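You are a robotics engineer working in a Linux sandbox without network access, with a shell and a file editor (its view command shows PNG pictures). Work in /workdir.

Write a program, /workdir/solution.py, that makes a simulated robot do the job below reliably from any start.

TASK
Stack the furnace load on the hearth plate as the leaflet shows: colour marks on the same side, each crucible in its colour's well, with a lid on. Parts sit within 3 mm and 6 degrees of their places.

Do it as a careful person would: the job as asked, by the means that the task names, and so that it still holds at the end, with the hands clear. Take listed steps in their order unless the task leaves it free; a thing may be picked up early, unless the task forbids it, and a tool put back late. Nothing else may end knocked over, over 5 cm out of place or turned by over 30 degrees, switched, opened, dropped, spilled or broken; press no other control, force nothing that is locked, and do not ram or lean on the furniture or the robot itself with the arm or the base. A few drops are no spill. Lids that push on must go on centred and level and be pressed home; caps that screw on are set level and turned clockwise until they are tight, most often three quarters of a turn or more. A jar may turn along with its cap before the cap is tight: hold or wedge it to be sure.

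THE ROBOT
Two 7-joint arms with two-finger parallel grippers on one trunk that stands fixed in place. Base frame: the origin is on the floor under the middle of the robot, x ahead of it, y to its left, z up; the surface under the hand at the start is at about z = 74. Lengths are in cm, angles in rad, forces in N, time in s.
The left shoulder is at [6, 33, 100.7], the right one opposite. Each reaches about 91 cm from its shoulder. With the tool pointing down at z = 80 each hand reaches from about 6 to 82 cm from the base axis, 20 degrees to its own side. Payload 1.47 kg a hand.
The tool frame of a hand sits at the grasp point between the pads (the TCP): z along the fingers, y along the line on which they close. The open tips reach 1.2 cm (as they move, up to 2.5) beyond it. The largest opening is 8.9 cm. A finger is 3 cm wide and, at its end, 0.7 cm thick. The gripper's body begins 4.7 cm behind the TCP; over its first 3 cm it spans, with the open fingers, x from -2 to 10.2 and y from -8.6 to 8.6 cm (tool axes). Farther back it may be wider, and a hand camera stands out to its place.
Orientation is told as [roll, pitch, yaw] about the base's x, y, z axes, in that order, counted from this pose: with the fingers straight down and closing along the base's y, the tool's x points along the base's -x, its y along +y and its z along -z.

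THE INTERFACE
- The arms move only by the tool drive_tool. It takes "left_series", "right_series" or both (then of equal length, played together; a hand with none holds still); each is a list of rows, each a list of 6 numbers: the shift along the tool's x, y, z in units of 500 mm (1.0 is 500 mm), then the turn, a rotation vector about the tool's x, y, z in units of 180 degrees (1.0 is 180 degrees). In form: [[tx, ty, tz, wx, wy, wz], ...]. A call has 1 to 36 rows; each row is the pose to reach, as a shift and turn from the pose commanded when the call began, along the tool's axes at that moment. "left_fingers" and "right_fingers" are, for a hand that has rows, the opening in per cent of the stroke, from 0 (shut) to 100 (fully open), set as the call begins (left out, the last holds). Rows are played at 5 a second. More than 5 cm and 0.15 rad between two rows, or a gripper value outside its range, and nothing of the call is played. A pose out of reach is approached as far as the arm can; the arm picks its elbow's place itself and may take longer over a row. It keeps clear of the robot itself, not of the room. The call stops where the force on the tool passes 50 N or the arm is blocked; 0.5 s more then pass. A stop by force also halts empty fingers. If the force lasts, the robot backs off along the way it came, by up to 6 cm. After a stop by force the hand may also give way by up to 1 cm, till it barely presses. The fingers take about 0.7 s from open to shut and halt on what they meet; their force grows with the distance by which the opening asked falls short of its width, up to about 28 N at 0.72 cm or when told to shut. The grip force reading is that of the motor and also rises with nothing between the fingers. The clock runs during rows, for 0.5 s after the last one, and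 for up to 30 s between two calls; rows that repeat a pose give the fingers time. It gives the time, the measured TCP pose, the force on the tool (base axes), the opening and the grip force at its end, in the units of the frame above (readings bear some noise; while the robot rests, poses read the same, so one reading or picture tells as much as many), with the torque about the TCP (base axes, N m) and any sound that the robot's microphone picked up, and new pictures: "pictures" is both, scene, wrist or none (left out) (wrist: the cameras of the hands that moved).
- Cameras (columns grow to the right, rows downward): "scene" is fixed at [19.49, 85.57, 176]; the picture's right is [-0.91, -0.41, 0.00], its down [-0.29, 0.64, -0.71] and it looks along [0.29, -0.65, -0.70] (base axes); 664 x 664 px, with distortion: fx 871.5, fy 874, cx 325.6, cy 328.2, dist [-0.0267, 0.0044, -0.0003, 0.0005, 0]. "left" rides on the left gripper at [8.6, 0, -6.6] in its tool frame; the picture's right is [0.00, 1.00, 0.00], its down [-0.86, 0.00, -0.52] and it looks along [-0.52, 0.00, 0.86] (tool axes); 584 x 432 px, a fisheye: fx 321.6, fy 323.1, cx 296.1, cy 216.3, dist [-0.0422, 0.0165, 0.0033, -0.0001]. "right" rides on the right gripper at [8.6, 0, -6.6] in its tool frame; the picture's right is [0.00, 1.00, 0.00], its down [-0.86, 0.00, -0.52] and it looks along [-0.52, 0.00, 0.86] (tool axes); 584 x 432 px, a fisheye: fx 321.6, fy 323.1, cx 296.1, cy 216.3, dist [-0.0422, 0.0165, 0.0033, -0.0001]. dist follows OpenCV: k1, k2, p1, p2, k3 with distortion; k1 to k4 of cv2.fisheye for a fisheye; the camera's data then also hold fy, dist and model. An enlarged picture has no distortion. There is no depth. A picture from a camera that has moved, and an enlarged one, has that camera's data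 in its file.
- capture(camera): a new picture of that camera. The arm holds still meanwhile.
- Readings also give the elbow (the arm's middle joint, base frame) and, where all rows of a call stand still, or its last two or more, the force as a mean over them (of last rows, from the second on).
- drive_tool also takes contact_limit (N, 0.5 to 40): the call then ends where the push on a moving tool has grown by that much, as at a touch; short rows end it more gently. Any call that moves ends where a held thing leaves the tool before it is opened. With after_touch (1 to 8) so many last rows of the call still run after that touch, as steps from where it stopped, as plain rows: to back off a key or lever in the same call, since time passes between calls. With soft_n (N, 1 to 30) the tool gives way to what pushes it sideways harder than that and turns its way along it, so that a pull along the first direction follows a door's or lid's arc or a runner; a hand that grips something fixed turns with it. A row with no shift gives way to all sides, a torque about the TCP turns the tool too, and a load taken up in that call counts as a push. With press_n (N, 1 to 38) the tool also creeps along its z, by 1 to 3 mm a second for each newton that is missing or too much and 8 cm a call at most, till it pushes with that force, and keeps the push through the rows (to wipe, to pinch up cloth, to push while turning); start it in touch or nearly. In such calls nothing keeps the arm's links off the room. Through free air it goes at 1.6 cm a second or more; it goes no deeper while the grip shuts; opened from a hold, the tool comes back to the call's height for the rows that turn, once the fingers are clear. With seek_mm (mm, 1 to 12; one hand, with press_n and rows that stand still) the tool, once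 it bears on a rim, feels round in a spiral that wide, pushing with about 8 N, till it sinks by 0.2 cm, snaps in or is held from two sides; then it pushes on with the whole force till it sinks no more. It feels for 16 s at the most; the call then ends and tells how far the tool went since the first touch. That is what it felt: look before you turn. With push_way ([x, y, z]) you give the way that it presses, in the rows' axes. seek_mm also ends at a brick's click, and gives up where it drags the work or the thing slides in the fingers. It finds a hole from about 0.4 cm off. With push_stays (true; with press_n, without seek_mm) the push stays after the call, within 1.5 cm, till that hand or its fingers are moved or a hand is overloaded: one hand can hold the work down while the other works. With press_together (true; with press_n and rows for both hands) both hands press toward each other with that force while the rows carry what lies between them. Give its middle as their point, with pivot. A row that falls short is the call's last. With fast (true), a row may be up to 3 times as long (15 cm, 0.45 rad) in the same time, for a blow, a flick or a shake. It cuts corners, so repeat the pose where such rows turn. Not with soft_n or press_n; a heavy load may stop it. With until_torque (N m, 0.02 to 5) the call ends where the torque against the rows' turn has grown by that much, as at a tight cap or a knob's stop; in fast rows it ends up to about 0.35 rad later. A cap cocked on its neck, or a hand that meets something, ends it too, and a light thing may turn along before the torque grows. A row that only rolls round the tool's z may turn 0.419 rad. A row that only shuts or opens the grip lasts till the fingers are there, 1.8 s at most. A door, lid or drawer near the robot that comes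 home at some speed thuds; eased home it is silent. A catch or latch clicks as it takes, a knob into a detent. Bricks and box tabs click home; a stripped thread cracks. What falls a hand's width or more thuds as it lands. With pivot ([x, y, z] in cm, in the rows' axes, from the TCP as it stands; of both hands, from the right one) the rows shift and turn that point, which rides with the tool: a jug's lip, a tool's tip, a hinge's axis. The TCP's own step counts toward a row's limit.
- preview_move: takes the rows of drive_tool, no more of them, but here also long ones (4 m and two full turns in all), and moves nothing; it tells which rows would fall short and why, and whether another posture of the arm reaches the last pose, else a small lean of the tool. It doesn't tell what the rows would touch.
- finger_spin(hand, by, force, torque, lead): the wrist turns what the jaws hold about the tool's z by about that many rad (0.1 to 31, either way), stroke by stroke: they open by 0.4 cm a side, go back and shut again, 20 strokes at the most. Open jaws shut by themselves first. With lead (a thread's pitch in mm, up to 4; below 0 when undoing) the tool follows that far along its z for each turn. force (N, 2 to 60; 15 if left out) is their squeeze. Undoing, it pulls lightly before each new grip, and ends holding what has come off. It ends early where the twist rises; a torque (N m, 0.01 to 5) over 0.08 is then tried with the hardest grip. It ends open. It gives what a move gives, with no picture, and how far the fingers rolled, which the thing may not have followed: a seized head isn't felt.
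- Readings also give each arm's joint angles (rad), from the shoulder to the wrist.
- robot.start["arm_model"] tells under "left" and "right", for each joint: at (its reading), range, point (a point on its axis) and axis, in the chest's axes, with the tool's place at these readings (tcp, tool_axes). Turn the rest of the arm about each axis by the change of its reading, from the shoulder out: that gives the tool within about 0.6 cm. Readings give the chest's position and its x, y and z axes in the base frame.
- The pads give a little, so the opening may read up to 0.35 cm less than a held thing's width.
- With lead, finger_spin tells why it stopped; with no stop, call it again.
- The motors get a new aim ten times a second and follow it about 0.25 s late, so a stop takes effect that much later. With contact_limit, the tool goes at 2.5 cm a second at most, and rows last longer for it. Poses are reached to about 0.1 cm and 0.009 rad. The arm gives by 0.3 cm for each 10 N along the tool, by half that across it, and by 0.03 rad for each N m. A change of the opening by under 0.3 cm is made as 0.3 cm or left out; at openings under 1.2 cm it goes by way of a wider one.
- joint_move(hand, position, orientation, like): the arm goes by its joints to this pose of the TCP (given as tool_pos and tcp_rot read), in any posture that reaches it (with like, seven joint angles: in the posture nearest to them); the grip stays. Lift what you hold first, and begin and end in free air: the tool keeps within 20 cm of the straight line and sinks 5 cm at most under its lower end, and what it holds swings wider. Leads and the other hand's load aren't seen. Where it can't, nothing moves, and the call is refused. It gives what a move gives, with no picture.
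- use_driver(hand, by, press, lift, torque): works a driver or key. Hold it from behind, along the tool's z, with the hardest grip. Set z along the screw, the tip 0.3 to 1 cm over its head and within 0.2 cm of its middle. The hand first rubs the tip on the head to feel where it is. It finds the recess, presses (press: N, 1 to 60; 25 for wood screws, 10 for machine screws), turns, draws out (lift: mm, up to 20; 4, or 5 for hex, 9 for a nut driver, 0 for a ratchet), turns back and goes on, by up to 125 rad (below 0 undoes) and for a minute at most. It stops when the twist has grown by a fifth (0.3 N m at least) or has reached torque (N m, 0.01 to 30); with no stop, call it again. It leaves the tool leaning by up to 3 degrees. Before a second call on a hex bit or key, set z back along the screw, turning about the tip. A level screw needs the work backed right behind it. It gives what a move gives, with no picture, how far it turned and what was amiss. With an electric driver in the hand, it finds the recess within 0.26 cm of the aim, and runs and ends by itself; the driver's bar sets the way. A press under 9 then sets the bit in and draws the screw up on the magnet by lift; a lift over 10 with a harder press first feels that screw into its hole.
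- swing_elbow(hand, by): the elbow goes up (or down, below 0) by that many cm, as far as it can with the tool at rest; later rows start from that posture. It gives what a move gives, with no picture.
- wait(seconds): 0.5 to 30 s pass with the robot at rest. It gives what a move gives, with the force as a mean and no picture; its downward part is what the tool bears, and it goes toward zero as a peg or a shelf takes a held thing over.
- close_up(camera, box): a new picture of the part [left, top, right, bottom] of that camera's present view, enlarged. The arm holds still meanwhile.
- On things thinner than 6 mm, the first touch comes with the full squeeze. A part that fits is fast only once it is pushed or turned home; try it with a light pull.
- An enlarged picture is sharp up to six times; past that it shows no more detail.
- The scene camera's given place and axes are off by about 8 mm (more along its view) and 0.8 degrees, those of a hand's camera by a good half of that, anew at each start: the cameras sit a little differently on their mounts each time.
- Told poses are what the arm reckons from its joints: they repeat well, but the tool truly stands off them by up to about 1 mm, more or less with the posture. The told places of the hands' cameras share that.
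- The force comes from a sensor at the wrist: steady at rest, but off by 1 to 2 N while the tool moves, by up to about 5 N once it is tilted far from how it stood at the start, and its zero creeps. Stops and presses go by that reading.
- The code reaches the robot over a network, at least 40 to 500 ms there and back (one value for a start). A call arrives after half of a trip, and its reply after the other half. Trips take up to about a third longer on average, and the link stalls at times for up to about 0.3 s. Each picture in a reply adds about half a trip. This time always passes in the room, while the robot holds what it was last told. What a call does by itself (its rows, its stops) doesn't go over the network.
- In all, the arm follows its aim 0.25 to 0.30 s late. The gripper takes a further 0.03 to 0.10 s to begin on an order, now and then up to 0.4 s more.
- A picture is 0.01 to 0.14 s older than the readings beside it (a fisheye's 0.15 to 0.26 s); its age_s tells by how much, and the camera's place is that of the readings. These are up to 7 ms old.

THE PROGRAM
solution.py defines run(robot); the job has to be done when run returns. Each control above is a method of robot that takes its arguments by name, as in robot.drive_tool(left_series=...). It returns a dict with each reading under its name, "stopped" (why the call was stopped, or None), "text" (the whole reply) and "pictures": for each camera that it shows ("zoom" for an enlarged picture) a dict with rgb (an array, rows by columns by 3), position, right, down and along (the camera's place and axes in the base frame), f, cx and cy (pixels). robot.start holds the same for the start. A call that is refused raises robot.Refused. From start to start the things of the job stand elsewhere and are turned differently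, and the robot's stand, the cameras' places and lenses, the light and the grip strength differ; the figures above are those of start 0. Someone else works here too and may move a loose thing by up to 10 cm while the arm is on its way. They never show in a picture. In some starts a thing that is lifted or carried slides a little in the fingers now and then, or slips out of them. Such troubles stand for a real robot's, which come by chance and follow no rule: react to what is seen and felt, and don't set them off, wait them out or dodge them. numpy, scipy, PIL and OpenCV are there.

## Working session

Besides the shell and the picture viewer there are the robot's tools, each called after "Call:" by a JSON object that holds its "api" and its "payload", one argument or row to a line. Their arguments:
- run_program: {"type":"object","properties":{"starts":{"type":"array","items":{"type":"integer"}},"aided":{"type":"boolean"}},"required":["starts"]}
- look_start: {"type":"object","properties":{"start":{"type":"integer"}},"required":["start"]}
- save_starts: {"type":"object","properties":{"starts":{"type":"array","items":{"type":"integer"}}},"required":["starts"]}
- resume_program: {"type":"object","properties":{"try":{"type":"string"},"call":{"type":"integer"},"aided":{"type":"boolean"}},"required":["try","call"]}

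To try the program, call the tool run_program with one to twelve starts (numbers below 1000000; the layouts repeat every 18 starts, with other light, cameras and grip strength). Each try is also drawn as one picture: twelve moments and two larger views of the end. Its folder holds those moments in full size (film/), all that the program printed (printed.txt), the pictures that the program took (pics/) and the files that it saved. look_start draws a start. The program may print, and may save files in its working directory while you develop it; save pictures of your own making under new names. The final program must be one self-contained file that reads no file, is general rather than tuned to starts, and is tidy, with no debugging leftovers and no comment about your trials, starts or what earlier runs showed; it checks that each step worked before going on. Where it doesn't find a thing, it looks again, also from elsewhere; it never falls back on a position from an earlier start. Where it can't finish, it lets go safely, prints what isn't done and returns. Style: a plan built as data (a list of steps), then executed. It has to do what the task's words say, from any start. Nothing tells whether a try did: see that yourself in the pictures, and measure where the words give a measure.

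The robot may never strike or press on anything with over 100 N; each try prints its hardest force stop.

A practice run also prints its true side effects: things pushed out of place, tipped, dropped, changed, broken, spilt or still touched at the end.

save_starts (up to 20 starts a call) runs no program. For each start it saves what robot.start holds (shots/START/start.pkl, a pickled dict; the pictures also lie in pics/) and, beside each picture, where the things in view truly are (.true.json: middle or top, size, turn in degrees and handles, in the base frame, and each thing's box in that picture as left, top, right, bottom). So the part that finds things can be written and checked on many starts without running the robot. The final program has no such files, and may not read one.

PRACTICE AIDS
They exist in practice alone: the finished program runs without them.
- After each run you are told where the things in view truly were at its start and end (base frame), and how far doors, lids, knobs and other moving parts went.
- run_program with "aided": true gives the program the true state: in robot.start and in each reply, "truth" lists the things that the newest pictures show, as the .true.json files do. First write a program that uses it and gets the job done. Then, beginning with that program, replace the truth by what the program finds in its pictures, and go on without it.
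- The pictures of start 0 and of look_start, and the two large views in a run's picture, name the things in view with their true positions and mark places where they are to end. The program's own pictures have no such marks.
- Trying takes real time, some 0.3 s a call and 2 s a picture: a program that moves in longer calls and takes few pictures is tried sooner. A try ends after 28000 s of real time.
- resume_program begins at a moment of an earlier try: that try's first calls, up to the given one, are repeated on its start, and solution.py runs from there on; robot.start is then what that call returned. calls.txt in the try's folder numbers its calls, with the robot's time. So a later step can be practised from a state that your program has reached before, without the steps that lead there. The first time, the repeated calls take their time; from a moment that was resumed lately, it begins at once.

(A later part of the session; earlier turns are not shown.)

```bash
cd /workdir && cat src/30_hand.py src/40_bench.py
```

```text
# ---------------------------------------------------------------- the hands

MOUNT = rigid((8.63, 0, -6.62), [[0, -0.8559, -0.5172], [1, 0, 0], [0, -0.5172, 0.8559]])
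WIDE, MEDIUM, NEAR = [72, 30, 520, 362], [120, 30, 472, 370], [166, 130, 426, 390]
FULL_OPENING = 8.9
TOUCH = 4   # N
WRIST_BACK, WRIST_OFFSET, WRIST_RADIUS, ARM_LENGTH = 24.7, 7.6, 6, 64.87
HALF_BALL = np.vstack([circle(np.sin(a), -np.cos(a), sides=16) for a in (0, 0.4, 0.8, 1.3)])


def angles_of(tool):
    return Rotation.from_matrix((tool @ FLIP)[:3, :3]).as_euler("ZYX", degrees=True)


def aimed(target, yaw, lean, away):
    """The pose of the tool from which its camera looks at `target`."""
    camera = tool_pose((0, 0, 0), yaw, lean) @ MOUNT
    return tool_pose(target - camera[:3, 3] - away * camera[:3, 2], yaw, lean)


def forearm_end(tool):
    """Points on the underside of the forearm's end, which hangs below a leaning tool."""
    axis = tool[:3, 2]
    middle = tool[:3, 3] - WRIST_BACK * axis - WRIST_OFFSET * unit(UP - axis * axis[2])
    return middle + WRIST_RADIUS * HALF_BALL


class Hand:
    def __init__(self, robot, name, side):
        self.robot, self.name, self.side = robot, name, side
        model = robot.start["arm_model"][name]
        self.shoulder = np.add(robot.start["chest position"], model["point"][0])
        self.shoulder_sense = np.sign(model["axis"][0][2])
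        self.wrist_sense = -np.sign(np.dot(model["axis"][6], model["tool_axes"][2]))
        self.mount = MOUNT
        self.load = None    # the thing between the fingers
        self.grip = None    # its pose in the tool frame
        self.span = 0       # the opening at which it was taken
        self.read(robot.start)
        self.aim = self.tool    # the pose last commanded, which the tool misses by a little

    def read(self, reply):
        self.orientation = list(reply[f"{self.name}_tcp_rot"])
        turn = Rotation.from_euler("xyz", self.orientation).as_matrix()
        self.tool = rigid(reply[f"{self.name}_tool_pos"], turn * [-1, 1, -1])
        self.width = reply[f"{self.name}_gripper_width"]
        self.joints = np.degrees(reply[f"{self.name}_joint angles"])
        if self.load:
            self.load.pose = self.tool @ self.grip

    def stretch(self, tool):
        """From the shoulder to the wrist."""
        return tool[:3, 3] - WRIST_BACK * tool[:3, 2] - self.shoulder

    def spare(self, tool):
        """How much reach the arm has left at this pose."""
        stretch = self.stretch(tool)
        along_tool = stretch @ tool[:3, 2]
        across = norm(stretch - along_tool * tool[:3, 2])
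        return ARM_LENGTH - np.hypot(along_tool, across - WRIST_OFFSET)

    def drawn_in(self, tool, spare):
        """The pose, or one nearer to the shoulder if it leaves less reach than that."""
        outward = unit(self.stretch(tool) * [1, 1, 0])
        return shifted(tool, min(self.spare(tool) - spare, 0) * outward)

    def bearing(self, tool):
        x, y, _ = tool[:3, 3] - self.shoulder
        return np.degrees(np.arctan2(y, x))

    def twist(self, tool):
        """About how far the last joint is from its middle at this pose."""
        return wrap(angles_of(tool)[0] - self.bearing(tool))

    def lifted(self, tool, level):
        """The pose, or one above it at which the hand and its load stay above that level."""
        low = carry(tool, gripper(round(self.width, 1)).corners)[:, 2].min()
        if self.load:
            low = min(low, Thing(self.load.kind, tool @ self.grip).heights.min())
        return raised(tool, max(level - low, 0))

    def route(self, stops, stride):
        """Poses through the stops that keep the last joint and the reach within their limits."""
        poses, start = [], self.aim
        wrist = self.wrist_sense * self.joints[6]
        twist = wrist + wrap(self.twist(start) - wrist)
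        for end in stops:
            angles, shift = angles_of(start), end[:3, 3] - start[:3, 3]
            turn = angles_of(end) - angles
            turn[0] = self.bearing(end) + self.twist(end) - self.bearing(start) - twist
            count = int(max(norm(shift) / stride, abs(turn).sum() / 7.5)) + 1
            spare = np.clip(min(self.spare(start), self.spare(end)), 0.3, 1)
            for share in np.arange(1, count + 1) / count:
                tool = pose(start[:3, 3] + share * shift, *(angles + share * turn)) @ FLIP
                poses.append(self.drawn_in(tool, spare))
            start, twist = end, self.twist(end)
        return poses + poses[-1:]

    def drive(self, poses, opening=None, **options):
        """Play the poses in one call; tell why it was stopped, if it was."""
        steps = [inv(self.aim) @ tool for tool in poses]
        options[f"{self.name}_series"] = [
            [*step[:3, 3] / 50, *Rotation.from_matrix(step[:3, :3]).as_rotvec() / np.pi]
            for step in steps]
        if opening is not None:
            options[f"{self.name}_fingers"] = min(100 * opening / FULL_OPENING, 100)
        reply = self.robot.drive_tool(**options)
        self.read(reply)
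        miss = inv(poses[-1]) @ self.tool
        turn = Rotation.from_matrix(miss[:3, :3]).as_rotvec()
        trust = 0.25 if norm(miss[:3, 3]) < 0.2 and norm(turn) < 0.014 else 1
        believed = rigid(trust * miss[:3, 3], Rotation.from_rotvec(trust * turn).as_matrix())
        self.aim = poses[-1] @ believed
        if self.load and self.width < self.span - 0.45:
            self.load = None
            raise Dropped("the part slipped out of the fingers")
        return reply["stopped"]

    def move(self, tool, level=0, opening=None):
        """Go through free air, all the way above that level."""
        poses = [self.lifted(at, level) for at in self.route([tool], 3.0 if self.load else 4.0)]
        for part in np.array_split(poses, len(poses) // 22 + 1):
            if stopped := self.drive(part, opening):
                raise Trouble(f"the {self.name} arm was stopped: {stopped}")
        if distance(self.tool, poses[-1]) > 1.5 or angle_between(self.tool, poses[-1]) > 4:
            raise FellShort(f"the {self.name} arm fell short")

    def feel(self, *stops, stride=0.5):
        """Go slowly, and stop at a touch. Tell whether there was one."""
        way = sum(map(distance, (self.aim, *stops), stops))
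        return bool(self.drive(self.route(stops, max(stride, way / 28)), contact_limit=TOUCH))

    @property
    def cramped(self):
        """Whether the shoulder has wound round or the wrist has flipped, towards their stops."""
        winding = self.shoulder_sense * self.joints[0] - self.bearing(self.tool)
        return abs(winding) > 75 or self.joints[5] < 0

    def unwind(self):
        """Bring the elbow up over the line from the shoulder to the tool."""
        like = np.radians([self.shoulder_sense * self.bearing(self.tool), 15, 0, 100, 0, 80, 0])
        self.read(self.robot.joint_move(hand=self.name, position=self.tool[:3, 3].tolist(),
                                        orientation=self.orientation, like=like.tolist()))
        self.aim = self.tool

    def set_fingers(self, opening):
        self.drive([self.aim] * 3, opening)

    def take(self, thing):
        """The fingers have shut on the thing, which centres it and turns it square to them."""
        grip = inv(self.tool) @ thing.pose
        if not thing.kind.round:
            across = max([*grip[:3, :3].T, *-grip[:3, :3].T], key=lambda axis: axis[1])
            grip = rigid(0, Rotation.align_vectors([(0, 1, 0)], [across])[0].as_matrix()) @ grip
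        grip[1, 3] -= carry(grip, thing.kind.shape.middle)[1]
        self.load, self.grip, self.span = thing, grip, self.width

    def look(self, box):
        picture = self.robot.close_up(camera=self.name, box=box)["pictures"]["zoom"]
        return View(picture, self.tool, self.mount, self.width)

    def calibrate(self, views, plate):
        """Find how the camera sits on the hand, from pictures of the plate taken all round it."""
        def unpack(values):
            turn = Rotation.from_rotvec(values[3:6], degrees=True).as_matrix()
            return MOUNT @ rigid(values[:3], turn), pose(values[6:9], values[9])

        def misfit(values):
            mount, at = unpack(values)
            seen = [carry(inv(view.tool @ mount) @ at, points) - carry(local, points)
                    for view, local, points in sightings]
            return np.r_[np.concatenate(seen).ravel(), 0.02 * values[:6]]

        values = np.r_[np.zeros(6), plate.pose[:3, 3], yaw_of(plate.pose)]
        for reach in (1.2, 0.5):
            sightings = []
            for view in views:
                view.use(self.mount)
                found = fit(view, PLATE.shape, plate.pose, (1, 1, 1, 2, 2, 3), reach=reach)
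                if found.support > 0.6:
                    points = view.outline(PLATE.shape, found.pose)[0]
                    points = carry(inv(found.pose), points[view.shows(points)])
                    sightings.append((view, inv(view.camera) @ found.pose,
                                      points[np.linspace(0, len(points) - 1, 8, dtype=int)]))
            if len(sightings) < len(views) - 1:
                raise Trouble("the plate was not seen from all sides")
            result = least_squares(misfit, values, loss="soft_l1", f_scale=0.05)
            values = result.x
            self.mount, plate.pose = unpack(values)
        if result.fun.std() > 0.15:
            raise Trouble("the pictures of the plate do not agree")


# ---------------------------------------------------------------- what stands where

PARTS = (SHELF, LEAFLET, PROP, CRUCIBLE, LID, RING)
LEAFLET_SLOPE, TRAY_FLOOR = 60, 0.4
ANY_FLOOR = 0.28    # a height from which a fit finds both the table and a tray's floor

# How readily a fit may shift along and turn about x, y and z.
LEVEL = (1, 1, 0.12, 0.01, 0.01, 8)
TIPPY = (1, 1, 0.25, 10, 10, 8)
HELD = (0.04, 0.04, 0.2, 0.5, 0.8, 0.5)
TILTS = {SHELF: ((0, 12), (0, -12), (0, 24), (0, -24), (4, 0), (-4, 0))}


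def upright(at):
    return pose(at[:3, 3], yaw_of(at))


def turned_round(kind, at):
    """The poses in which a long thing fills about the same spot the other way round."""
    middles = [pose(carry(at, kind.shape.middle - UP * lower))
               for lower in ((0, 0.45) if kind is PROP else (0,))]
    return [middle @ pose(yaw=180) @ inv(middle) @ at for middle in middles]


def postures(kind):
    """The ways in which a thing can rest on the origin: standing, and then lying."""
    lying = [pose(UP * flank, 0, 88 if kind.round else 90) @ pose(-kind.shape.middle, -yaw)
             for (yaw, _), flank in zip(kind.grips, kind.flanks)]
    return [pose(-UP * kind.shape.corners[:, 2].min()), *lying]


def rests(kind, lying=False):
    """The poses in which to look for a thing, over the origin."""
    if kind is LEAFLET:
        return [pose((0, 0, 0.2), yaw, 0, LEAFLET_SLOPE) @ pose((0, 14.85, 0))
                for yaw in range(-110, -65, 5)]
    if lying:
        yaws = range(0, 360, 12)
    else:
        yaws = [0] if kind.round else range(0, 180, 15 if kind is PROP else 5)
    return [pose((0, 0, 0 if kind is PLATE else ANY_FLOOR), yaw) @ posture
            for posture in postures(kind) if lies(posture) == lying for yaw in yaws]


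class Bench:
    """The things as they were last seen."""

    def __init__(self):
        self.table = 74.0
        self.loose = []
        self.built = {}     # the plate and what has been put on it, by name

    def things(self, *but):
        return [thing for thing in [*self.built.values(), *self.loose] if thing not in but]

    def known(self, kind):
        return [thing for thing in self.things() if thing.kind is kind]

    def safe_level(self):
        """The height above which nothing is in the way."""
        return 1.6 + max([self.table + 8.1] + [thing.heights.max() for thing in self.things()
                                               if thing.kind is not LEAFLET])

    def seat(self, place):
        return self.built[place.base].pose @ place.seat

    def move_plate(self, to):
        """What stands on the plate moves along with it."""
        change = upright(to) @ inv(self.built["plate"].pose)
        for thing in self.built.values():
            thing.pose = change @ thing.pose

    def floors(self, kind):
        """The heights on which a thing that has fallen may come to rest."""
        bearers = map(self.known, (PLATE, PROP if kind is SHELF else SHELF))
        return [self.table, *(things[0].heights.max() for things in bearers if things)]

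    def find_plate(self, view, middle):
        """Look for the plate where it was, then all round `middle`; tell whether it is there."""
        plate = self.built.get("plate")
        matches = scan(view, PLATE, rests(PLATE), np.r_[middle, self.table], 20, 0.7)
        starts = [start @ pose(yaw=turn) for _, start in matches[:3] for turn in (0, 180)]
        fits = []
        for start in starts + [plate.pose] if plate else starts:
            riders = [Thing(thing.kind, start @ inv(plate.pose) @ thing.pose)
                      for thing in self.built.values() if thing is not plate]
            found = fit(view, PLATE.shape, start, (1, 1, 0.5, 0.5, 0.5, 8), riders, reach=1)
            if (found.support > 0.78 and found.share > 0.15
                    and painted(view, PLATE, found.pose, riders)
                    and not (riders and angle_between(found.pose, plate.pose) > 90)):
                fits.append(found)
        if fits:
            self.built.setdefault("plate", Thing(PLATE, np.eye(4)))
            self.move_plate(max(fits, key=lambda found: found.support).pose)
        return bool(fits)

    def measure(self, view, kind, start, others, reach=0.45):
        """Fit a thing that stands free; it is taken as level unless it clearly tilts."""
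        if kind is LEAFLET:
            return fit(view, kind.shape, start, (2, 2, 0.5, 3, 3, 5), others, reach)

        def lifted(at, by):
            """The pose that looks the same from the camera, but is higher."""
            ray = view.eye - carry(at, kind.shape.middle)
            return shifted(at, ray / ray[2] * by)

        def height(at):
            return Thing(kind, at).heights.min() - self.table

        shape = LYING_PROP if kind is PROP and lies(start) else kind.shape
        top, middle = pose(UP * shape.corners[:, 2].max()), pose(shape.middle)
        level = start if lies(start) else upright(start @ top) @ inv(top)
        floors = (TRAY_FLOOR, 0) if height(level) < 1 else (height(level),)
        starts = [lifted(level, floor - height(level)) for floor in floors]
        found = best_of(fit(view, shape, at, LEVEL, others, reach) for at in starts)
        if 0.35 < found.support < 0.9:
            tilts = [(0, 0), *TILTS.get(kind, ((14, 0), (-14, 0), (0, 14), (0, -14)))]
            starts = [start] + [found.pose @ middle @ pose(pitch=pitch, roll=roll) @ inv(middle)
                                for pitch, roll in tilts]
            tipped = best_of(fit(view, shape, at, TIPPY, others, reach) for at in starts)
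            if tipped.support > max(found.support + 0.1, 0.84):
                found = tipped
        return Fit(lifted(found.pose, max(-height(found.pose), 0)), found.support, found.share)

    def recognise(self, view, kind, start, others, reach=0.45, doubt=0.65):
        """The thing near that pose, if the picture bears one out."""
        starts = [start, *turned_round(kind, start)] if kind is SHELF or lies(start) else [start]
        fits = [self.measure(view, kind, at, others, reach) for at in starts]
        found = best_of(found for found in fits if painted(view, kind, found.pose, others))
        if found.support < doubt or found.share < (0.55 if kind.shape.radius < 5 else 0.25):
            return None
        colour = colour_of(view, found.pose, others) if kind is CRUCIBLE else None
        return Thing(kind, found.pose, colour) if colour or kind is not CRUCIBLE else None

    def discover(self, view, kind, middle, span, lying=False):
        """Add the things of a kind that are new round `middle`, and rest at its height."""
        step = 0.25 if kind.round else 0.3 if kind is PROP else 0.7
        matches = scan(view, kind, rests(kind, lying), middle, span, step)
        for score, start in matches[:4 + 3 * kind.count]:
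            others = self.things()
            core = carry(start, kind.shape.middle[None])
            if any(other.gap(core) < 0.5 for other in others):
                continue
            doubt = {CRUCIBLE: 0.75, PROP: 0.89 - 0.08 * lying}.get(kind, max(1.4 - score, 0.7))
            thing = doubt < 1 and self.recognise(view, kind, start, others, 1.5 * step, doubt)
            if thing and self.add(thing) and kind.count == 1:
                break

    def add(self, thing):
        """Note a loose thing. If it is the only one of its sort, it is no longer where it was."""
        twins = [old for old in self.known(thing.kind)
                 if old.colour == thing.colour and (thing.colour or thing.kind.count == 1)]
        if any(old not in self.loose for old in twins):
            return False
        self.loose = [old for old in self.loose if old not in twins] + [thing]
        return True

    def refresh(self, view, middle, span, sought=None):
        """Correct, drop and add loose things round `middle`, as the picture shows them.

        If one of the kind `sought` is still missing then, it may have fallen over.
        """
        for thing in [thing for thing in self.loose if thing.kind is not LEAFLET]:
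            others = self.things(thing)
            points = view.outline(thing.kind.shape, thing.pose)[0]
            enough = len(points) * (0.4 if thing.kind is SHELF else 0.8)
            if (norm((thing.middle - middle)[:2]) > span
                    or view.shows(points, others).sum() <= enough):
                continue
            if seen := self.recognise(view, thing.kind, thing.pose, others):
                thing.pose, thing.colour = seen.pose, seen.colour
            else:
                self.loose.remove(thing)
        for kind in PARTS:
            if kind.round or len(self.known(kind)) < kind.count:
                self.discover(view, kind, np.r_[middle[:2], self.table], span)
        for floor, lying in list(product(self.floors(sought), (False, True)))[1:] if sought else ():
            if len(self.known(sought)) < sought.count and (sought.flanks or not lying):
                self.discover(view, sought, np.r_[middle[:2], floor], span, lying)

    def sits(self, view, place):
        """Whether the picture shows a part in its place; None if too little of it is in sight."""
        thing = self.built[place.name]
        others = self.things(thing)
        shape = SEATED_LID if thing.kind is LID else thing.kind.shape
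        found = fit(view, shape, thing.pose, (1, 1, 0.15, 5, 5, 3), others)
        if found.share < 0.35:
            return None
        thing.pose = found.pose
        miss = inv(self.seat(place)) @ found.pose
        askew = 0 if thing.kind.round else abs(wrap(2 * yaw_of(miss))) / 2
        if (found.support < 0.6 or norm(miss[:2, 3]) > 0.4 or abs(miss[2, 3]) > 0.33
                or max(tilt_of(miss), askew) > (1.5 if thing.kind is SHELF else 6)):
            return False
        thing.pose = pose((*found.pose[:2, 3], self.seat(place)[2, 3]), yaw_of(found.pose))
        return True

    def spare_places(self, kind):
        """For each posture a free spot on the table, between the plate and the robot."""
        def room(place):
            skin = carry(self.seat(place), kind.shape.skin)
            return min(thing.gap(skin) for thing in self.things())

        front = -12 * np.sign(self.built["plate"].pose[0, 1])
        return [max((Place("spare part", kind, "plate", shifted(posture, (x, front, -PLATE_THICK)))
                     for x in (0, 5, -5, 10, -10)), key=room) for posture in postures(kind)]
```

```bash
cd /workdir && cat src/20_vision.py; cat dev/hook.py; cat dev/inj_drop.py; cat build.sh
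```

```text
# ---------------------------------------------------------------- vision

class View:
    """An enlarged picture of a hand's camera, with the pose of that hand."""

    def __init__(self, picture, tool, mount, width):
        self.image = cv2.GaussianBlur(picture["rgb"].astype(np.float32), (0, 0), 0.7)
        self.focal = picture["f"]
        self.centre = np.array([picture["cx"], picture["cy"]]) - 0.5
        self.tool, self.hand = tool, gripper(round(width, 1))
        self.fields = {}
        self.use(mount)

    def use(self, mount):
        self.camera = self.tool @ mount
        self.eye = self.camera[:3, 3]

    def project(self, points):
        local = (points - self.eye) @ self.camera[:3, :3]
        return local[..., :2] / np.maximum(local[..., 2:], 0.1) * self.focal + self.centre

    def inside(self, pixels, border=4):
        return ((pixels > border) & (pixels < np.array(self.image.shape[1::-1]) - border)).all(-1)

    def scale(self, point):
        """Pixels to a cm at that point."""
        return self.focal / max((point - self.eye) @ self.camera[:3, 2], 5)

    def sample(self, pixels):
        return cv2.remap(self.image, pixels.astype(np.float32), None, cv2.INTER_CUBIC,
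                         borderMode=cv2.BORDER_REPLICATE)

    def colours(self, points):
        return self.sample(self.project(points)[None])[0].clip(1, 255)

    def shows(self, points, others=()):
        """Which points are in the picture, and neither behind the hand nor behind `others`."""
        shown = self.inside(self.project(points))
        shown[shown] = ~hidden(self.eye, points[shown], others)
        local = inv(self.tool)
        shown[shown] = ~self.hand.hides(carry(local, self.eye), carry(local, points[shown]), 0.12)
        return shown

    def field(self, key, blur):
        """The direction in which the key brightens, as unit vectors at clear edges."""
        if (key, blur) not in self.fields:
            smooth = cv2.GaussianBlur(key(np.log(self.image + 12)), (0, 0), blur)
            slope = np.dstack(np.gradient(smooth)[::-1]) * blur
            self.fields[key, blur] = slope / np.hypot(norm(slope, axis=2, keepdims=True), 0.05)
        return self.fields[key, blur]

    def outline(self, shape, at):
        points, tangents, clear = shape.outline(carry(inv(at), self.eye))
        return carry(at, points), tangents @ at[:3, :3].T, clear

    def lefts(self, points, tangents):
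        """Pixels of edge samples, and the picture's direction to the left of each edge."""
        pixels = self.project(points)
        ahead = unit(self.project(points + 0.01 * tangents) - pixels)
        return pixels, np.c_[ahead[:, 1], -ahead[:, 0]]

    def snap(self, pixels, normals, reach):
        """Offset along each normal of the best edge within `reach` pixels, and its contrast."""
        steps = np.arange(-reach - 1.5, reach + 1.6, 0.5)
        line = pixels[:, None] + steps[:, None] * normals[:, None]
        aside = (normals[:, ::-1] * [1, -1])[:, None]
        profile = sum(self.sample(line + k * aside) for k in (-1.2, 0, 1.2)) / 3
        slope = norm(profile[:, 2:] - profile[:, :-2], axis=2)
        peak = (slope[:, 1:-1] >= slope[:, :-2]) & (slope[:, 1:-1] > slope[:, 2:])
        liking = np.exp(-(steps[2:-2] / reach) ** 2)
        best = np.argmax(peak * np.sqrt(slope[:, 1:-1]) * liking, axis=1)
        rows = np.arange(len(pixels))
        before, top, after = (slope[rows, best + k] for k in range(3))
        offset = 0.25 * (before - after) / np.minimum(before - 2 * top + after, -1e-6)
        level = norm(profile[rows, best + 2], axis=1) + 40
        return steps[best + 2] + offset.clip(-0.5, 0.5), peak[rows, best] * top / level


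def hidden(eye, points, things):
    behind = np.zeros(len(points), bool)
    for thing in things:
        if len(points) and (norm(np.cross(unit(points - eye), thing.middle - eye), axis=1).min()
                            < thing.kind.shape.radius):
            local = inv(thing.pose)
            behind |= thing.kind.shape.hides(carry(local, eye), carry(local, points), 0.04)
    return behind


@dataclass
class Fit:
    pose: np.ndarray
    support: float = 0.0    # the share of the edges in sight that the picture bears out
    share: float = 0.0      # the share of the edges that are in sight


def fit(view, shape, start, slack, others=(), reach=0.3, axes=np.eye(4)):
    """Move a shape from `start` till its edges lie on those of the picture.

    `slack` says how readily it shifts along and turns about the `axes`; `reach` is how far off
    the start may be.
    """
    at, axes = start.copy(), axes[:3, :3]
    stiffness = 1 / (np.r_[slack[:3], np.radians(slack[3:])] + 1e-6) ** 2
    moved = np.zeros(6)
    scale = view.scale(carry(at, shape.middle))
    blur = max(0.35, 0.01 * scale)
    for search in np.geomspace(max(reach * scale, 2.5), 2, 5):
        points, tangents, clear = view.outline(shape, at)
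        shown = view.shows(points, others)
        if shown.sum() < 12:
            return Fit(start)
        points = points[shown]
        pixels, normals = view.lefts(points, tangents[shown])
        offsets, contrast = view.snap(pixels, normals, search)
        pivot = carry(at, shape.middle)
        motions = [np.broadcast_to(axis, points.shape) for axis in axes.T]
        motions += [np.cross(axis, points - pivot) for axis in axes.T]
        rates = np.stack([((view.project(points + 1e-3 * motion) - pixels) * normals).sum(1) / 1e-3
                          for motion in motions], axis=1)
        trust = np.clip(contrast / 0.03, 0, 1) ** 2 * 0.1 / blur ** 2
        step = np.zeros(6)
        for spread in np.geomspace(search, max(0.2 * search, 1.5 * blur), 5):
            misfit = offsets - rates @ step
            weighted = rates.T * trust / (1 + (misfit / spread) ** 2) ** 2
            step = np.linalg.solve(weighted @ rates + np.diag(stiffness),
                                   weighted @ offsets - stiffness * moved)
        moved += step
        turn = Rotation.from_rotvec(axes @ step[3:]).as_matrix()
        at = rigid(pivot + axes @ step[:3] - turn @ pivot, turn) @ at
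    found = (abs(offsets - rates @ step) < 2.5 * blur) & (contrast > 0.012)
    counted = clear[shown] | found
    return Fit(at, found.sum() / max(counted.sum(), 1), shown.mean())


def best_of(fits):
    return max(fits, key=lambda found: found.support * min(found.share, 0.3), default=Fit(None))


def scan(view, kind, rests, middle, span, step):
    """Try the poses `rests` all over a square round `middle`; give the best matches with scores."""
    field = view.field(kind.key, round(max(0.6 * step * view.scale(middle), 1), 1))
    tiles = int(np.ceil(span / (10 * step)))
    ticks = (np.arange(20 * tiles) - 10 * tiles) * step
    grid = middle + np.stack(np.meshgrid(ticks, ticks, 0), -1)[:, :, 0]
    scores = np.zeros((len(rests), *grid.shape[:2]), np.float32)
    for row, column in product(range(0, len(ticks), 20), repeat=2):
        tile = np.s_[row:row + 20, column:column + 20]
        spots = grid[tile].reshape(-1, 3)
        if not view.inside(view.project(spots)).any():
            continue
        for rest, score in zip(rests, scores):
            points, tangents, clear = view.outline(kind.shape, shifted(rest, spots.mean(0)))
            if clear.sum() < 12:
                continue
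            kept = np.flatnonzero(clear)[thinned(points[clear], max(step, kind.shape.radius / 9))]
            normals = view.lefts(points[kept], tangents[kept])[1]
            pixels = view.project(points[kept] - spots.mean(0) + spots[:, None])
            slopes = cv2.remap(field, pixels.astype(np.float32), None, cv2.INTER_LINEAR)
            score[tile] = np.einsum("spk,pk->s", slopes, normals).reshape(20, 20) / len(kept)
    best = scores.max(0)
    peaks = np.argwhere((best == cv2.dilate(best, np.ones((7, 7)))) & (best > 0.3))
    return sorted(((best[r, c], shifted(rests[scores[:, r, c].argmax()], grid[r, c]))
                   for r, c in peaks), key=lambda match: -match[0])


HUES = {"red": 6, "orange": 28, "yellow": 50, "green": 129, "blue": 226, "purple": 272, "pink": 333}


def tint_of(view, at, others):
    """The colour of a crucible against its white body: of its band or, from above, its powder."""
    eye = carry(inv(at), view.eye)
    angles = np.arctan2(eye[1], eye[0]) + np.linspace(-0.9, 0.9, 9)
    facing = np.c_[np.cos(angles), np.sin(angles), 0 * angles]
    below, band, above = (carry(at, facing * 1.3 + UP * z) for z in (0.8, 1.75, 2.7))
    shown = view.shows(band, others) & view.shows(above, others)
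    if shown.sum() >= 3 and norm(view.project(band) - view.project(above), axis=1).mean() > 5.5:
        lower = view.colours(below) * view.shows(below, others)[:, None]
        white = np.maximum(view.colours(above), lower)
        return np.median((view.colours(band) / white)[shown], axis=0)
    powder = carry(at, circle(0.3, 2.7, sides=8))
    if norm(unit(eye)[:2]) > 0.55 or not view.shows(powder, others).all():
        return None
    rim = view.colours(carry(at, circle(1.25, CRUCIBLE_HIGH)))
    return np.median(view.colours(powder), axis=0) / np.percentile(rim, 80, axis=0)


def colour_of(view, at, others):
    tint = tint_of(view, at, others)
    if tint is None:
        return None
    if np.ptp(tint) < 0.15:
        return "black" if tint.max() < 0.26 else None
    hue = 360 * rgb_to_hsv(*tint)[0]
    return min(HUES, key=lambda name: abs(wrap(hue - HUES[name])))


def hue_of(view, at, points, others):
    """Logs of red and of blue over green at these points of a thing."""
    points = carry(at, points)
    shown = view.shows(points, others)
    if shown.sum() < 3:
        return None
    red, green, blue = np.log(view.colours(points[shown])).T
    return np.c_[red - green, blue - green]


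def clarity(view, kind, at, others):
    """How clearly a thing at this pose stands out bright all along its outline, from -1 to 1."""
    points, tangents, clear = view.outline(kind.shape, at)
    kept = clear & view.shows(points, others)
    if not kept.any():
        return 0
    pixels, normals = view.lefts(points[kept], tangents[kept])
    field = view.field(kind.key, max(round(0.05 * view.scale(at[:3, 3])), 1))
    slopes = cv2.remap(field, pixels[None].astype(np.float32), None, cv2.INTER_LINEAR)[0]
    return (slopes * normals).sum(1).mean()


def marking(view, at, others):
    """How much a board at this pose stands out from its bare surface where the marks belong."""
    marks, bare = (carry(at, [(x - aside * np.sign(x), MARK_Y, 0) for x in WELLS])
                   for aside in (0, 1.5))
    shown = view.shows(marks, others) & view.shows(bare, others)
    contrast = norm(np.log(view.colours(marks) / view.colours(bare)), axis=1)
    return contrast[shown].mean() if shown.any() else 0.15


def painted(view, kind, at, others):
    """Whether the colours at this pose are those of the kind."""
    if kind in (PLATE, SHELF):
        return marking(view, at, others) >= marking(view, at @ pose(yaw=180), others)
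    if kind is LID:
        hue = hue_of(view, at, np.vstack([circle(1.1, 0.8, sides=12), [0, 0, 1.9]]), others)
        return (hue is not None and clarity(view, kind, at, others) > 0.7
                and (abs(np.median(hue, axis=0) - [0.07, -0.13]) < 0.24).all())
    if kind is PROP:
        heights = (1, 3, 5) if lies(at) else (7.7,)
        hue = hue_of(view, at, cuboid((-0.3, 0, 0.3), (-0.8, 0, 0.8), heights), others)
        return hue is None or (abs(np.median(hue, axis=0) - [0.15, -0.3]) < 0.35).all()
    if kind is RING:
        hue = hue_of(view, at, circle(0.75, 0.9, sides=12), others)
        return hue is not None and (np.median(hue, axis=0) * [-1, 1] > [0.5, -0.35]).all()
    return True


# ======== development hook
import pickle as _pk, time as _tm, traceback as _tb, sys as _sys
np.set_printoptions(precision=2, suppress=True, linewidth=200)
_L = dict(views=[], fits=[], calls=[]); _F = None; _T = [0]
def _p(*a):
    print(f'{_T[0]:6.1f}', *a, file=_F, flush=True)
def _ps(T):
    e = Rotation.from_matrix(T[:3, :3]).as_euler('ZYX', degrees=True)
    return f'[{T[0,3]:.2f} {T[1,3]:.2f} {T[2,3]:.2f}|{e[0]:.1f} {e[1]:.1f} {e[2]:.1f}]'
_view_init = View.__init__
def _vi(self, picture, tool, mount, width):
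    _view_init(self, picture, tool, mount, width); self.n = len(_L['views'])
    _L['views'].append(dict(f=picture['f'], cx=picture['cx'], cy=picture['cy'], tool=tool, mount=mount, width=width, who=_sys._getframe(2).f_code.co_name))
View.__init__ = _vi
_fit = fit
def fit(view, shape, start, slack, others=(), reach=0.3, axes=np.eye(4), **k):
    f = _fit(view, shape, start, slack, others, reach, axes, **k)
    name = next((k.name for k in (PLATE, *PARTS) if k.shape is shape), 'prop' if shape is LYING_PROP else 'lid')
    fr = _sys._getframe(1); who = []
    while fr and len(who) < 5:
        if not fr.f_code.co_name.startswith(('<', 'best_of', '_')): who.append(fr.f_code.co_name)
        fr = fr.f_back
    _L['fits'].append(dict(view=view.n, kind=name, start=start, slack=slack, reach=reach, axes=axes, pose=f.pose, support=f.support, share=f.share, who=who, others=[(o.kind.name, o.pose) for o in others]))
    if 'recognise' not in who and who[0] not in ('calibrate', 'find_plate', 'sits') and who[0] != 'sight_load' and (who[0] != 'measure' or slack == LEVEL):
        _p(f'    v{view.n} {who[0]} {name}', _ps(f.pose), 'd', f.pose[:3, 3] - start[:3, 3], 'tool', (inv(view.tool) @ f.pose)[:3, 3], f's{f.support:.2f} sh{f.share:.2f}')
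    return f
class _Robot:
    def __init__(s, r): s.r = r; s.start = r.start; s.Refused = r.Refused
    def __getattr__(s, n):
        def call(**k):
            r = getattr(s.r, n)(**k); _T[0] = r.get('time', _T[0]) or _T[0]
            _L['calls'].append((n, k, {a: b for a, b in r.items() if a != 'pictures'}))
            if n == 'drive_tool':
                h = 'left' if 'left_series' in k else 'right'
                if r['stopped'] or 'press_n' in k or 'contact_limit' in k or 'reach' in r['text'] or h + '_fingers' in k and len(k[h + '_series']) == 3:
                    _p(f"  c{len(_L['calls'])} {h}", {a: b for a, b in k.items() if 'series' not in a and a != 'push_way'}, r[h + '_tool_pos'], 'w', r[h + '_gripper_width'], 'F', r[h + '_contact_force'], 'TOUCH' if 'changed by as much' in (r['stopped'] or '') else r['stopped'] or '', ' '.join(l for l in r['text'].split('\n') if not l.startswith(('time', 'left_', 'right_', 'chest', 'stopped', 'stops so far')) and 'joints allow' not in l)[:300])
            return r
        return call
def _wrap(cls, name, before=None, after=None):
    old = getattr(cls, name)
    def _w(self, *a, **k):
        if before: before(self, *a, **k)
        try: r = old(self, *a, **k)
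        except Trouble as t:
            _p('!!', name, t); raise
        if after: after(self, r, *a, **k)
        return r
    setattr(cls, name, _w)
_wrap(Worker, 'put', lambda s, step, *a: _p('== STEP', step.name))
_wrap(Worker, 'survey', lambda s: _p('== SURVEY'), lambda s, r: _p('  plate', _ps(s.bench.built['plate'].pose)))
_wrap(Worker, 'calibrate'); _wrap(Worker, 'take_stock')
_wrap(Worker, 'set_aside', lambda s, h: _p('!! set aside'))
_wrap(Worker, 'confirm', lambda s, h: _p('!! confirm', h.name))
_wrap(Bench, 'sits', None, lambda s, r, v, p: _p('  SITS', p.name, r, _ps(inv(s.seat(p)) @ _L['fits'][-1]['pose']), 's%.2f sh%.2f' % (_L['fits'][-1]['support'], _L['fits'][-1]['share'])))
def _g0(s, h, v): s._g = h.load.pose; s._n = len(_L['fits'])
def _g1(s, r, h, v):
    F = _L['fits'][s._n:]; f = next(f for f in F if f['pose'] is h.load.pose); d = h.load.pose[:3, 3] - s._g[:3, 3]
    _p(f'    v{v.n} grip', _ps(h.grip @ FLIP), 'd', d, 's%.2f' % f['support'], 'rival %.2f' % max([g['support'] for g in F if distance(g['pose'], f['pose']) > .2], default=0), 'SLID' if norm(d) > .2 else '')
_wrap(Worker, 'sight_load', _g0, _g1)
_lg = Worker.let_go
def _let_go(s, hand):
    l = _sys._getframe(1).f_locals
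    if callable(l.get('goal')): _p('  SHORT', l['place'].name, (hand.tool - l['goal']())[:3, 3])
    return _lg(s, hand)
Worker.let_go = _let_go
_wrap(Worker, 'choose', None, lambda s, g, *a: g and _p('  grasp', g.hand.name, g.direct, _ps(g.thing.pose), 'tool', angles_of(g.thing.pose @ g.local).round(), 'w', g.width, 'cost', round(g.cost, 1)))
_wrap(Hand, 'calibrate', None, lambda s, r, v, p: _p('mount', s.name, _ps(inv(MOUNT) @ s.mount), 'plate', _ps(p.pose)))
_wrap(Worker, 'take_stock', None, lambda s, r: [_p('  ', t.colour or t.kind.name, _ps(t.pose)) for t in s.bench.things()])
_ref = Bench.refresh
def _refresh(s, view, *a, **k):
    old = list(s.loose); _ref(s, view, *a, **k)
    f = lambda L: [f'{t.colour or t.kind.name}({t.pose[0,3]:.1f},{t.pose[1,3]:.1f},t{tilt_of(t.pose):.0f})' for t in L]
    gone, new = [t for t in old if t not in s.loose], [t for t in s.loose if t not in old]
    if gone or new: _p(f'  v{view.n} refresh gone', *f(gone), 'new', *f(new))
Bench.refresh = _refresh
_run = run
def run(robot):
    global _F
    _F = open('out.txt', 'w'); t = _tm.process_time()
    try: _run(_Robot(robot))
    except BaseException: _p(_tb.format_exc()); print(_tb.format_exc()[-600:])
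    _p('cpu', _tm.process_time() - t)
    _pk.dump(_L, open('log.pkl', 'wb'))
_wrap(Hand, 'unwind', lambda s: _p('  unwind', s.name, s.joints.round()), lambda s, r: _p('   ->', s.joints.round(), _ps(s.tool @ FLIP)))
_wrap(Worker, 'give_up', lambda s: _p('!! GIVE UP', _tb.format_exc()))
import warnings; warnings.simplefilter('ignore')

# ======== fault injection: drop props and crucibles, tilted, at the top of the first lift
_inj = dict(rng=None, seen=set())
_mp = make_plan
def make_plan():
    plan = _mp()
    return [s for s in plan[:12] if s.name != 'firing ring'] + plan[-1:]
_lower = Worker.lower
def _drop(s, hand, place):
    rng = _inj['rng'] = _inj['rng'] or np.random.default_rng(int(abs(s.robot.start['left_tool_pos'][0]) * 1000))
    if place.name not in _inj['seen'] and place.name != 'second prop':
        _inj['seen'].add(place.name)
        yaw, pitch, roll = angles_of(hand.tool)
        a = rng.uniform(0, 7)
        at = hand.tool[:3, 3] + np.r_[rng.uniform(-2.5, 2.5, 2), 0]
        tool = hand.drawn_in(raised(tool_pose(at, yaw, 8 + 16 * np.cos(a), 18 * np.sin(a)), 11), 1)
        s.travel(hand, tool)
        _p('!! INJECT drop', place.name, _ps(hand.load.pose))
        hand.load = None; hand.set_fingers(6); hand.set_fingers(0)
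        raise Dropped('injected')
    return _lower(s, hand, place)
Worker.lower = _drop
def _execute(self, plan):
    failures = Counter()
    while step := next((step for step in plan if step.name not in self.done), None):
        try:
            getattr(self, step.action)(*step.arguments)
            self.done.add(step.name)
        except (Trouble, LookupError, self.robot.Refused) as trouble:
            failures[step.name] += 6 if isinstance(trouble, LookupError) else 1
            if failures[step.name] >= 6: print('LOST', step.name, trouble); _p('!! LOST', step.name); self.done.add(step.name)
Worker.execute = _execute
STATIONS = STATIONS[:3]
#!/bin/bash
cd /workdir; cat src/[0-9]*.py > solution.py
[ "$1" = final ] || cat dev/hook.py $1 >> solution.py
python -c "import solution"
python dev/lint.py $([ "$1" = final ] && echo all)
```

```bash
cd /workdir && cat dev/sum.sh; tail -70 runs/026_start9/out.txt | cut -c1-220
```

```text
#!/bin/bash
cd /workdir; for d in runs/$1_*; do echo "== $d $(grep -c 'SITS.*True' $d/out.txt) $(tail -1 $d/out.txt)"; grep -E '!!|seek_mm|SITS.*False|out of reach|blocked|leant|Traceback' $d/out.txt | cut -c1-${2:-150} | head -${3:-25}; done
 549.4   SHORT yellow crucible [ 0.03 -0.    0.02]
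 550.8   c238 right {'right_fingers': 38.65168539325843} [57.76, -15.7, 79.75] w 3.44 F [-0.1, -0.2, 0.0]  
 552.0   SITS yellow crucible True [0.02 0.03 -0.01|150.1 0.0 0.1] s0.95 sh0.85
 552.0 == STEP blue crucible
 552.0   grasp right True [58.77 -33.97 74.09|-0.0 -0.0 0.0] tool [-0. -0.  0.] w 2.7 cost 1.7
 557.5   unwind right [-147.  -47.   91.   97.   47.   85.  -31.]
 560.7    -> [-32.  12.   1. 100.  -0.  68.  -0.] [51.99 -59.95 98.06|-29.8 0.2 0.0]
 563.0   v64 refresh gone orange(64.9,-40.4,t0) new orange(65.0,-40.2,t0)
 563.0   grasp right True [58.79 -33.86 74.53|0.9 0.0 0.0] tool [1. 0. 0.] w 2.7 cost 1.7
 573.6   c248 right {'contact_limit': 4} [58.81, -33.89, 79.26] w 3.84 F [-0.5, -0.2, 0.8]  
 573.6     v66 measure crucible [58.78 -33.87 74.48|0.3 0.0 0.0] d [-0.03  0.04  0.  ] tool [-0.03 -0.03  4.78] s0.97 sh1.00
 573.6     v66 measure crucible [58.76 -33.87 74.46|1.1 0.0 0.0] d [0.3  0.03 0.39] tool [-0.05 -0.03  4.8 ] s0.97 sh1.00
 574.9   c250 right {'contact_limit': 4} [58.83, -33.91, 78.6] w 3.84 F [-0.6, -0.2, 0.5]  
 576.5   c251 right {'right_fingers': 0.0} [58.83, -33.91, 78.62] w 2.72 F [-0.3, -0.3, 0.5]  
 579.5 !! INJECT drop blue crucible [57.13 -36.59 85.62|1.1 0.2 -15.3]
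 581.1   c254 right {'right_fingers': 67.41573033707864} [57.19, -35.48, 89.63] w 6.0 F [-0.4, -0.3, 0.5]  heard: thud
 582.7   c255 right {'right_fingers': 0.0} [57.19, -35.49, 89.63] w 0.0 F [-0.3, -0.2, 0.5]  
 584.9   v67 refresh gone new blue(56.5,-36.2,t88)
 584.9 !! put injected
 584.9 == SURVEY
 607.7   SITS first prop True [-0.03 -0.02 0.09|-179.8 -0.6 0.9] s0.96 sh0.70
 607.7   SITS second prop True [0.09 0.00 0.08|179.7 0.7 0.8] s0.97 sh0.63
 607.7   SITS red crucible True [0.07 -0.03 -0.04|14.4 -0.4 -0.1] s0.91 sh0.85
 607.7   SITS green crucible True [-0.08 0.04 -0.01|90.7 -0.2 1.4] s0.94 sh0.85
 607.7   SITS yellow crucible True [0.04 -0.04 -0.02|150.1 -0.0 0.2] s0.94 sh0.85
 607.7   plate [57.97 -13.34 76.03|-97.5 0.0 0.0]
 607.7 == STEP blue crucible
 607.7   grasp right False [56.50 -36.22 75.35|-87.7 88.0 0.0] tool [-79.  27.  17.] w 2.7 cost 114.1
 614.6   grasp right True [59.06 -40.54 74.51|-0.4 -0.0 0.0] tool [-45.  -0.   0.] w 2.7 cost 2.5
 627.0   c266 right {'contact_limit': 4} [59.05, -40.52, 79.32] w 3.84 F [-0.6, -0.1, 0.7]  
 627.0     v71 measure crucible [58.91 -40.53 74.44|0.1 0.0 0.0] d [-0.13 -0.02 -0.03] tool [-0.07  0.12  4.88] s0.97 sh1.00
 627.0     v71 measure crucible [58.90 -40.52 74.42|-1.4 0.0 0.0] d [ 0.1  -0.25  0.35] tool [-0.09  0.12  4.9 ] s0.96 sh1.00
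 628.4   c268 right {'contact_limit': 4} [58.92, -40.51, 78.62] w 3.84 F [-0.6, -0.2, 0.4]  
 629.8   c269 right {'right_fingers': 0.0} [58.92, -40.51, 78.63] w 2.64 F [-0.4, -0.3, 0.8]  
 629.8 !! set aside
 639.6   c272 right {'contact_limit': 4} [46.09, -11.78, 79.18] w 2.64 F [-0.6, -0.4, 0.4]  
 641.5   c273 right {'contact_limit': 4} [46.07, -11.74, 78.24] w 2.64 F [-0.3, -0.4, 1.1] TOUCH 
 642.9   c274 right {'right_fingers': 38.65168539325843} [46.07, -11.74, 78.24] w 3.44 F [-0.5, -0.4, 0.7]  
 644.1   grasp right False [56.57 -36.10 75.73|-88.1 88.0 -0.0] tool [-88.  28.  -0.] w 2.7 cost 21.7
 657.5   c279 right {'contact_limit': 4} [56.62, -39.47, 78.26] w 3.84 F [-0.1, 0.1, 0.6]  
 657.5     v73 measure crucible [56.47 -36.00 75.72|-88.0 88.0 -0.0] d [-0.07 -0.03 -0.01] tool [-1.86  0.05  3.87] s0.96 sh1.00
 657.5     v73 measure crucible [56.47 -35.99 75.72|-88.0 88.0 -0.0] d [-0.05 -1.12  0.39] tool [-1.87  0.05  3.88] s0.96 sh1.00
 658.9   c281 right {'contact_limit': 4} [56.65, -39.47, 77.64] w 3.84 F [0.0, 0.0, 0.7]  
 664.9   c282 right {'right_fingers': 0.0} [56.65, -39.48, 77.65] w 2.8 F [0.2, -0.7, 0.8]  
 664.9 !! set aside
 673.3   c285 right {} [44.75, -24.49, 88.57] w 2.69 F [-0.6, -0.7, 0.7] stopped in row 12 (right hand): the arm was blocked (arm near the robot's body); the commanded pose is now the measured one 
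 673.3 !! set_aside the right arm was stopped: stopped in row 12 (right hand): the arm was blocked (arm near the robot's body); the commanded pose is now the measured one
 673.3 !! put the right arm was stopped: stopped in row 12 (right hand): the arm was blocked (arm near the robot's body); the commanded pose is now the measured one
 673.3 == STEP blue crucible
 673.3 !! set aside
 674.4   c286 right {} [44.51, -24.16, 88.57] w 2.69 F [-0.8, -0.6, 0.6] stopped in row 3 (right hand): the arm was blocked (arm near the robot's body); the commanded pose is now the measured one 
 674.4 !! set_aside the right arm was stopped: stopped in row 3 (right hand): the arm was blocked (arm near the robot's body); the commanded pose is now the measured one
 674.4 !! put the right arm was stopped: stopped in row 3 (right hand): the arm was blocked (arm near the robot's body); the commanded pose is now the measured one
 674.4 == STEP blue crucible
 674.4 !! set aside
 675.3   c287 right {} [44.54, -24.08, 88.65] w 2.69 F [-0.7, -0.7, 0.8] stopped in row 2 (right hand): the arm was blocked (arm near the robot's body); the commanded pose is now the measured one 
 675.3 !! set_aside the right arm was stopped: stopped in row 2 (right hand): the arm was blocked (arm near the robot's body); the commanded pose is now the measured one
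 675.3 !! put the right arm was stopped: stopped in row 2 (right hand): the arm was blocked (arm near the robot's body); the commanded pose is now the measured one
 675.3 == STEP blue crucible
 675.3 !! set aside
 676.2   c288 right {} [44.54, -24.08, 88.65] w 2.69 F [-0.5, -0.5, 0.0] stopped in row 2 (right hand): the arm was blocked (arm near the robot's body); the commanded pose is now the measured one 
 676.2 !! set_aside the right arm was stopped: stopped in row 2 (right hand): the arm was blocked (arm near the robot's body); the commanded pose is now the measured one
 676.2 !! put the right arm was stopped: stopped in row 2 (right hand): the arm was blocked (arm near the robot's body); the commanded pose is now the measured one
 676.2 == STEP blue crucible
 676.2 !! set aside
 677.1   c289 right {} [44.54, -24.08, 88.65] w 2.69 F [-0.6, -0.7, 0.9] stopped in row 2 (right hand): the arm was blocked (arm near the robot's body); the commanded pose is now the measured one 
 677.1 !! set_aside the right arm was stopped: stopped in row 2 (right hand): the arm was blocked (arm near the robot's body); the commanded pose is now the measured one
 677.1 !! put the right arm was stopped: stopped in row 2 (right hand): the arm was blocked (arm near the robot's body); the commanded pose is now the measured one
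 677.1 !! LOST blue crucible
 680.5 cpu 185.04650125700002
```

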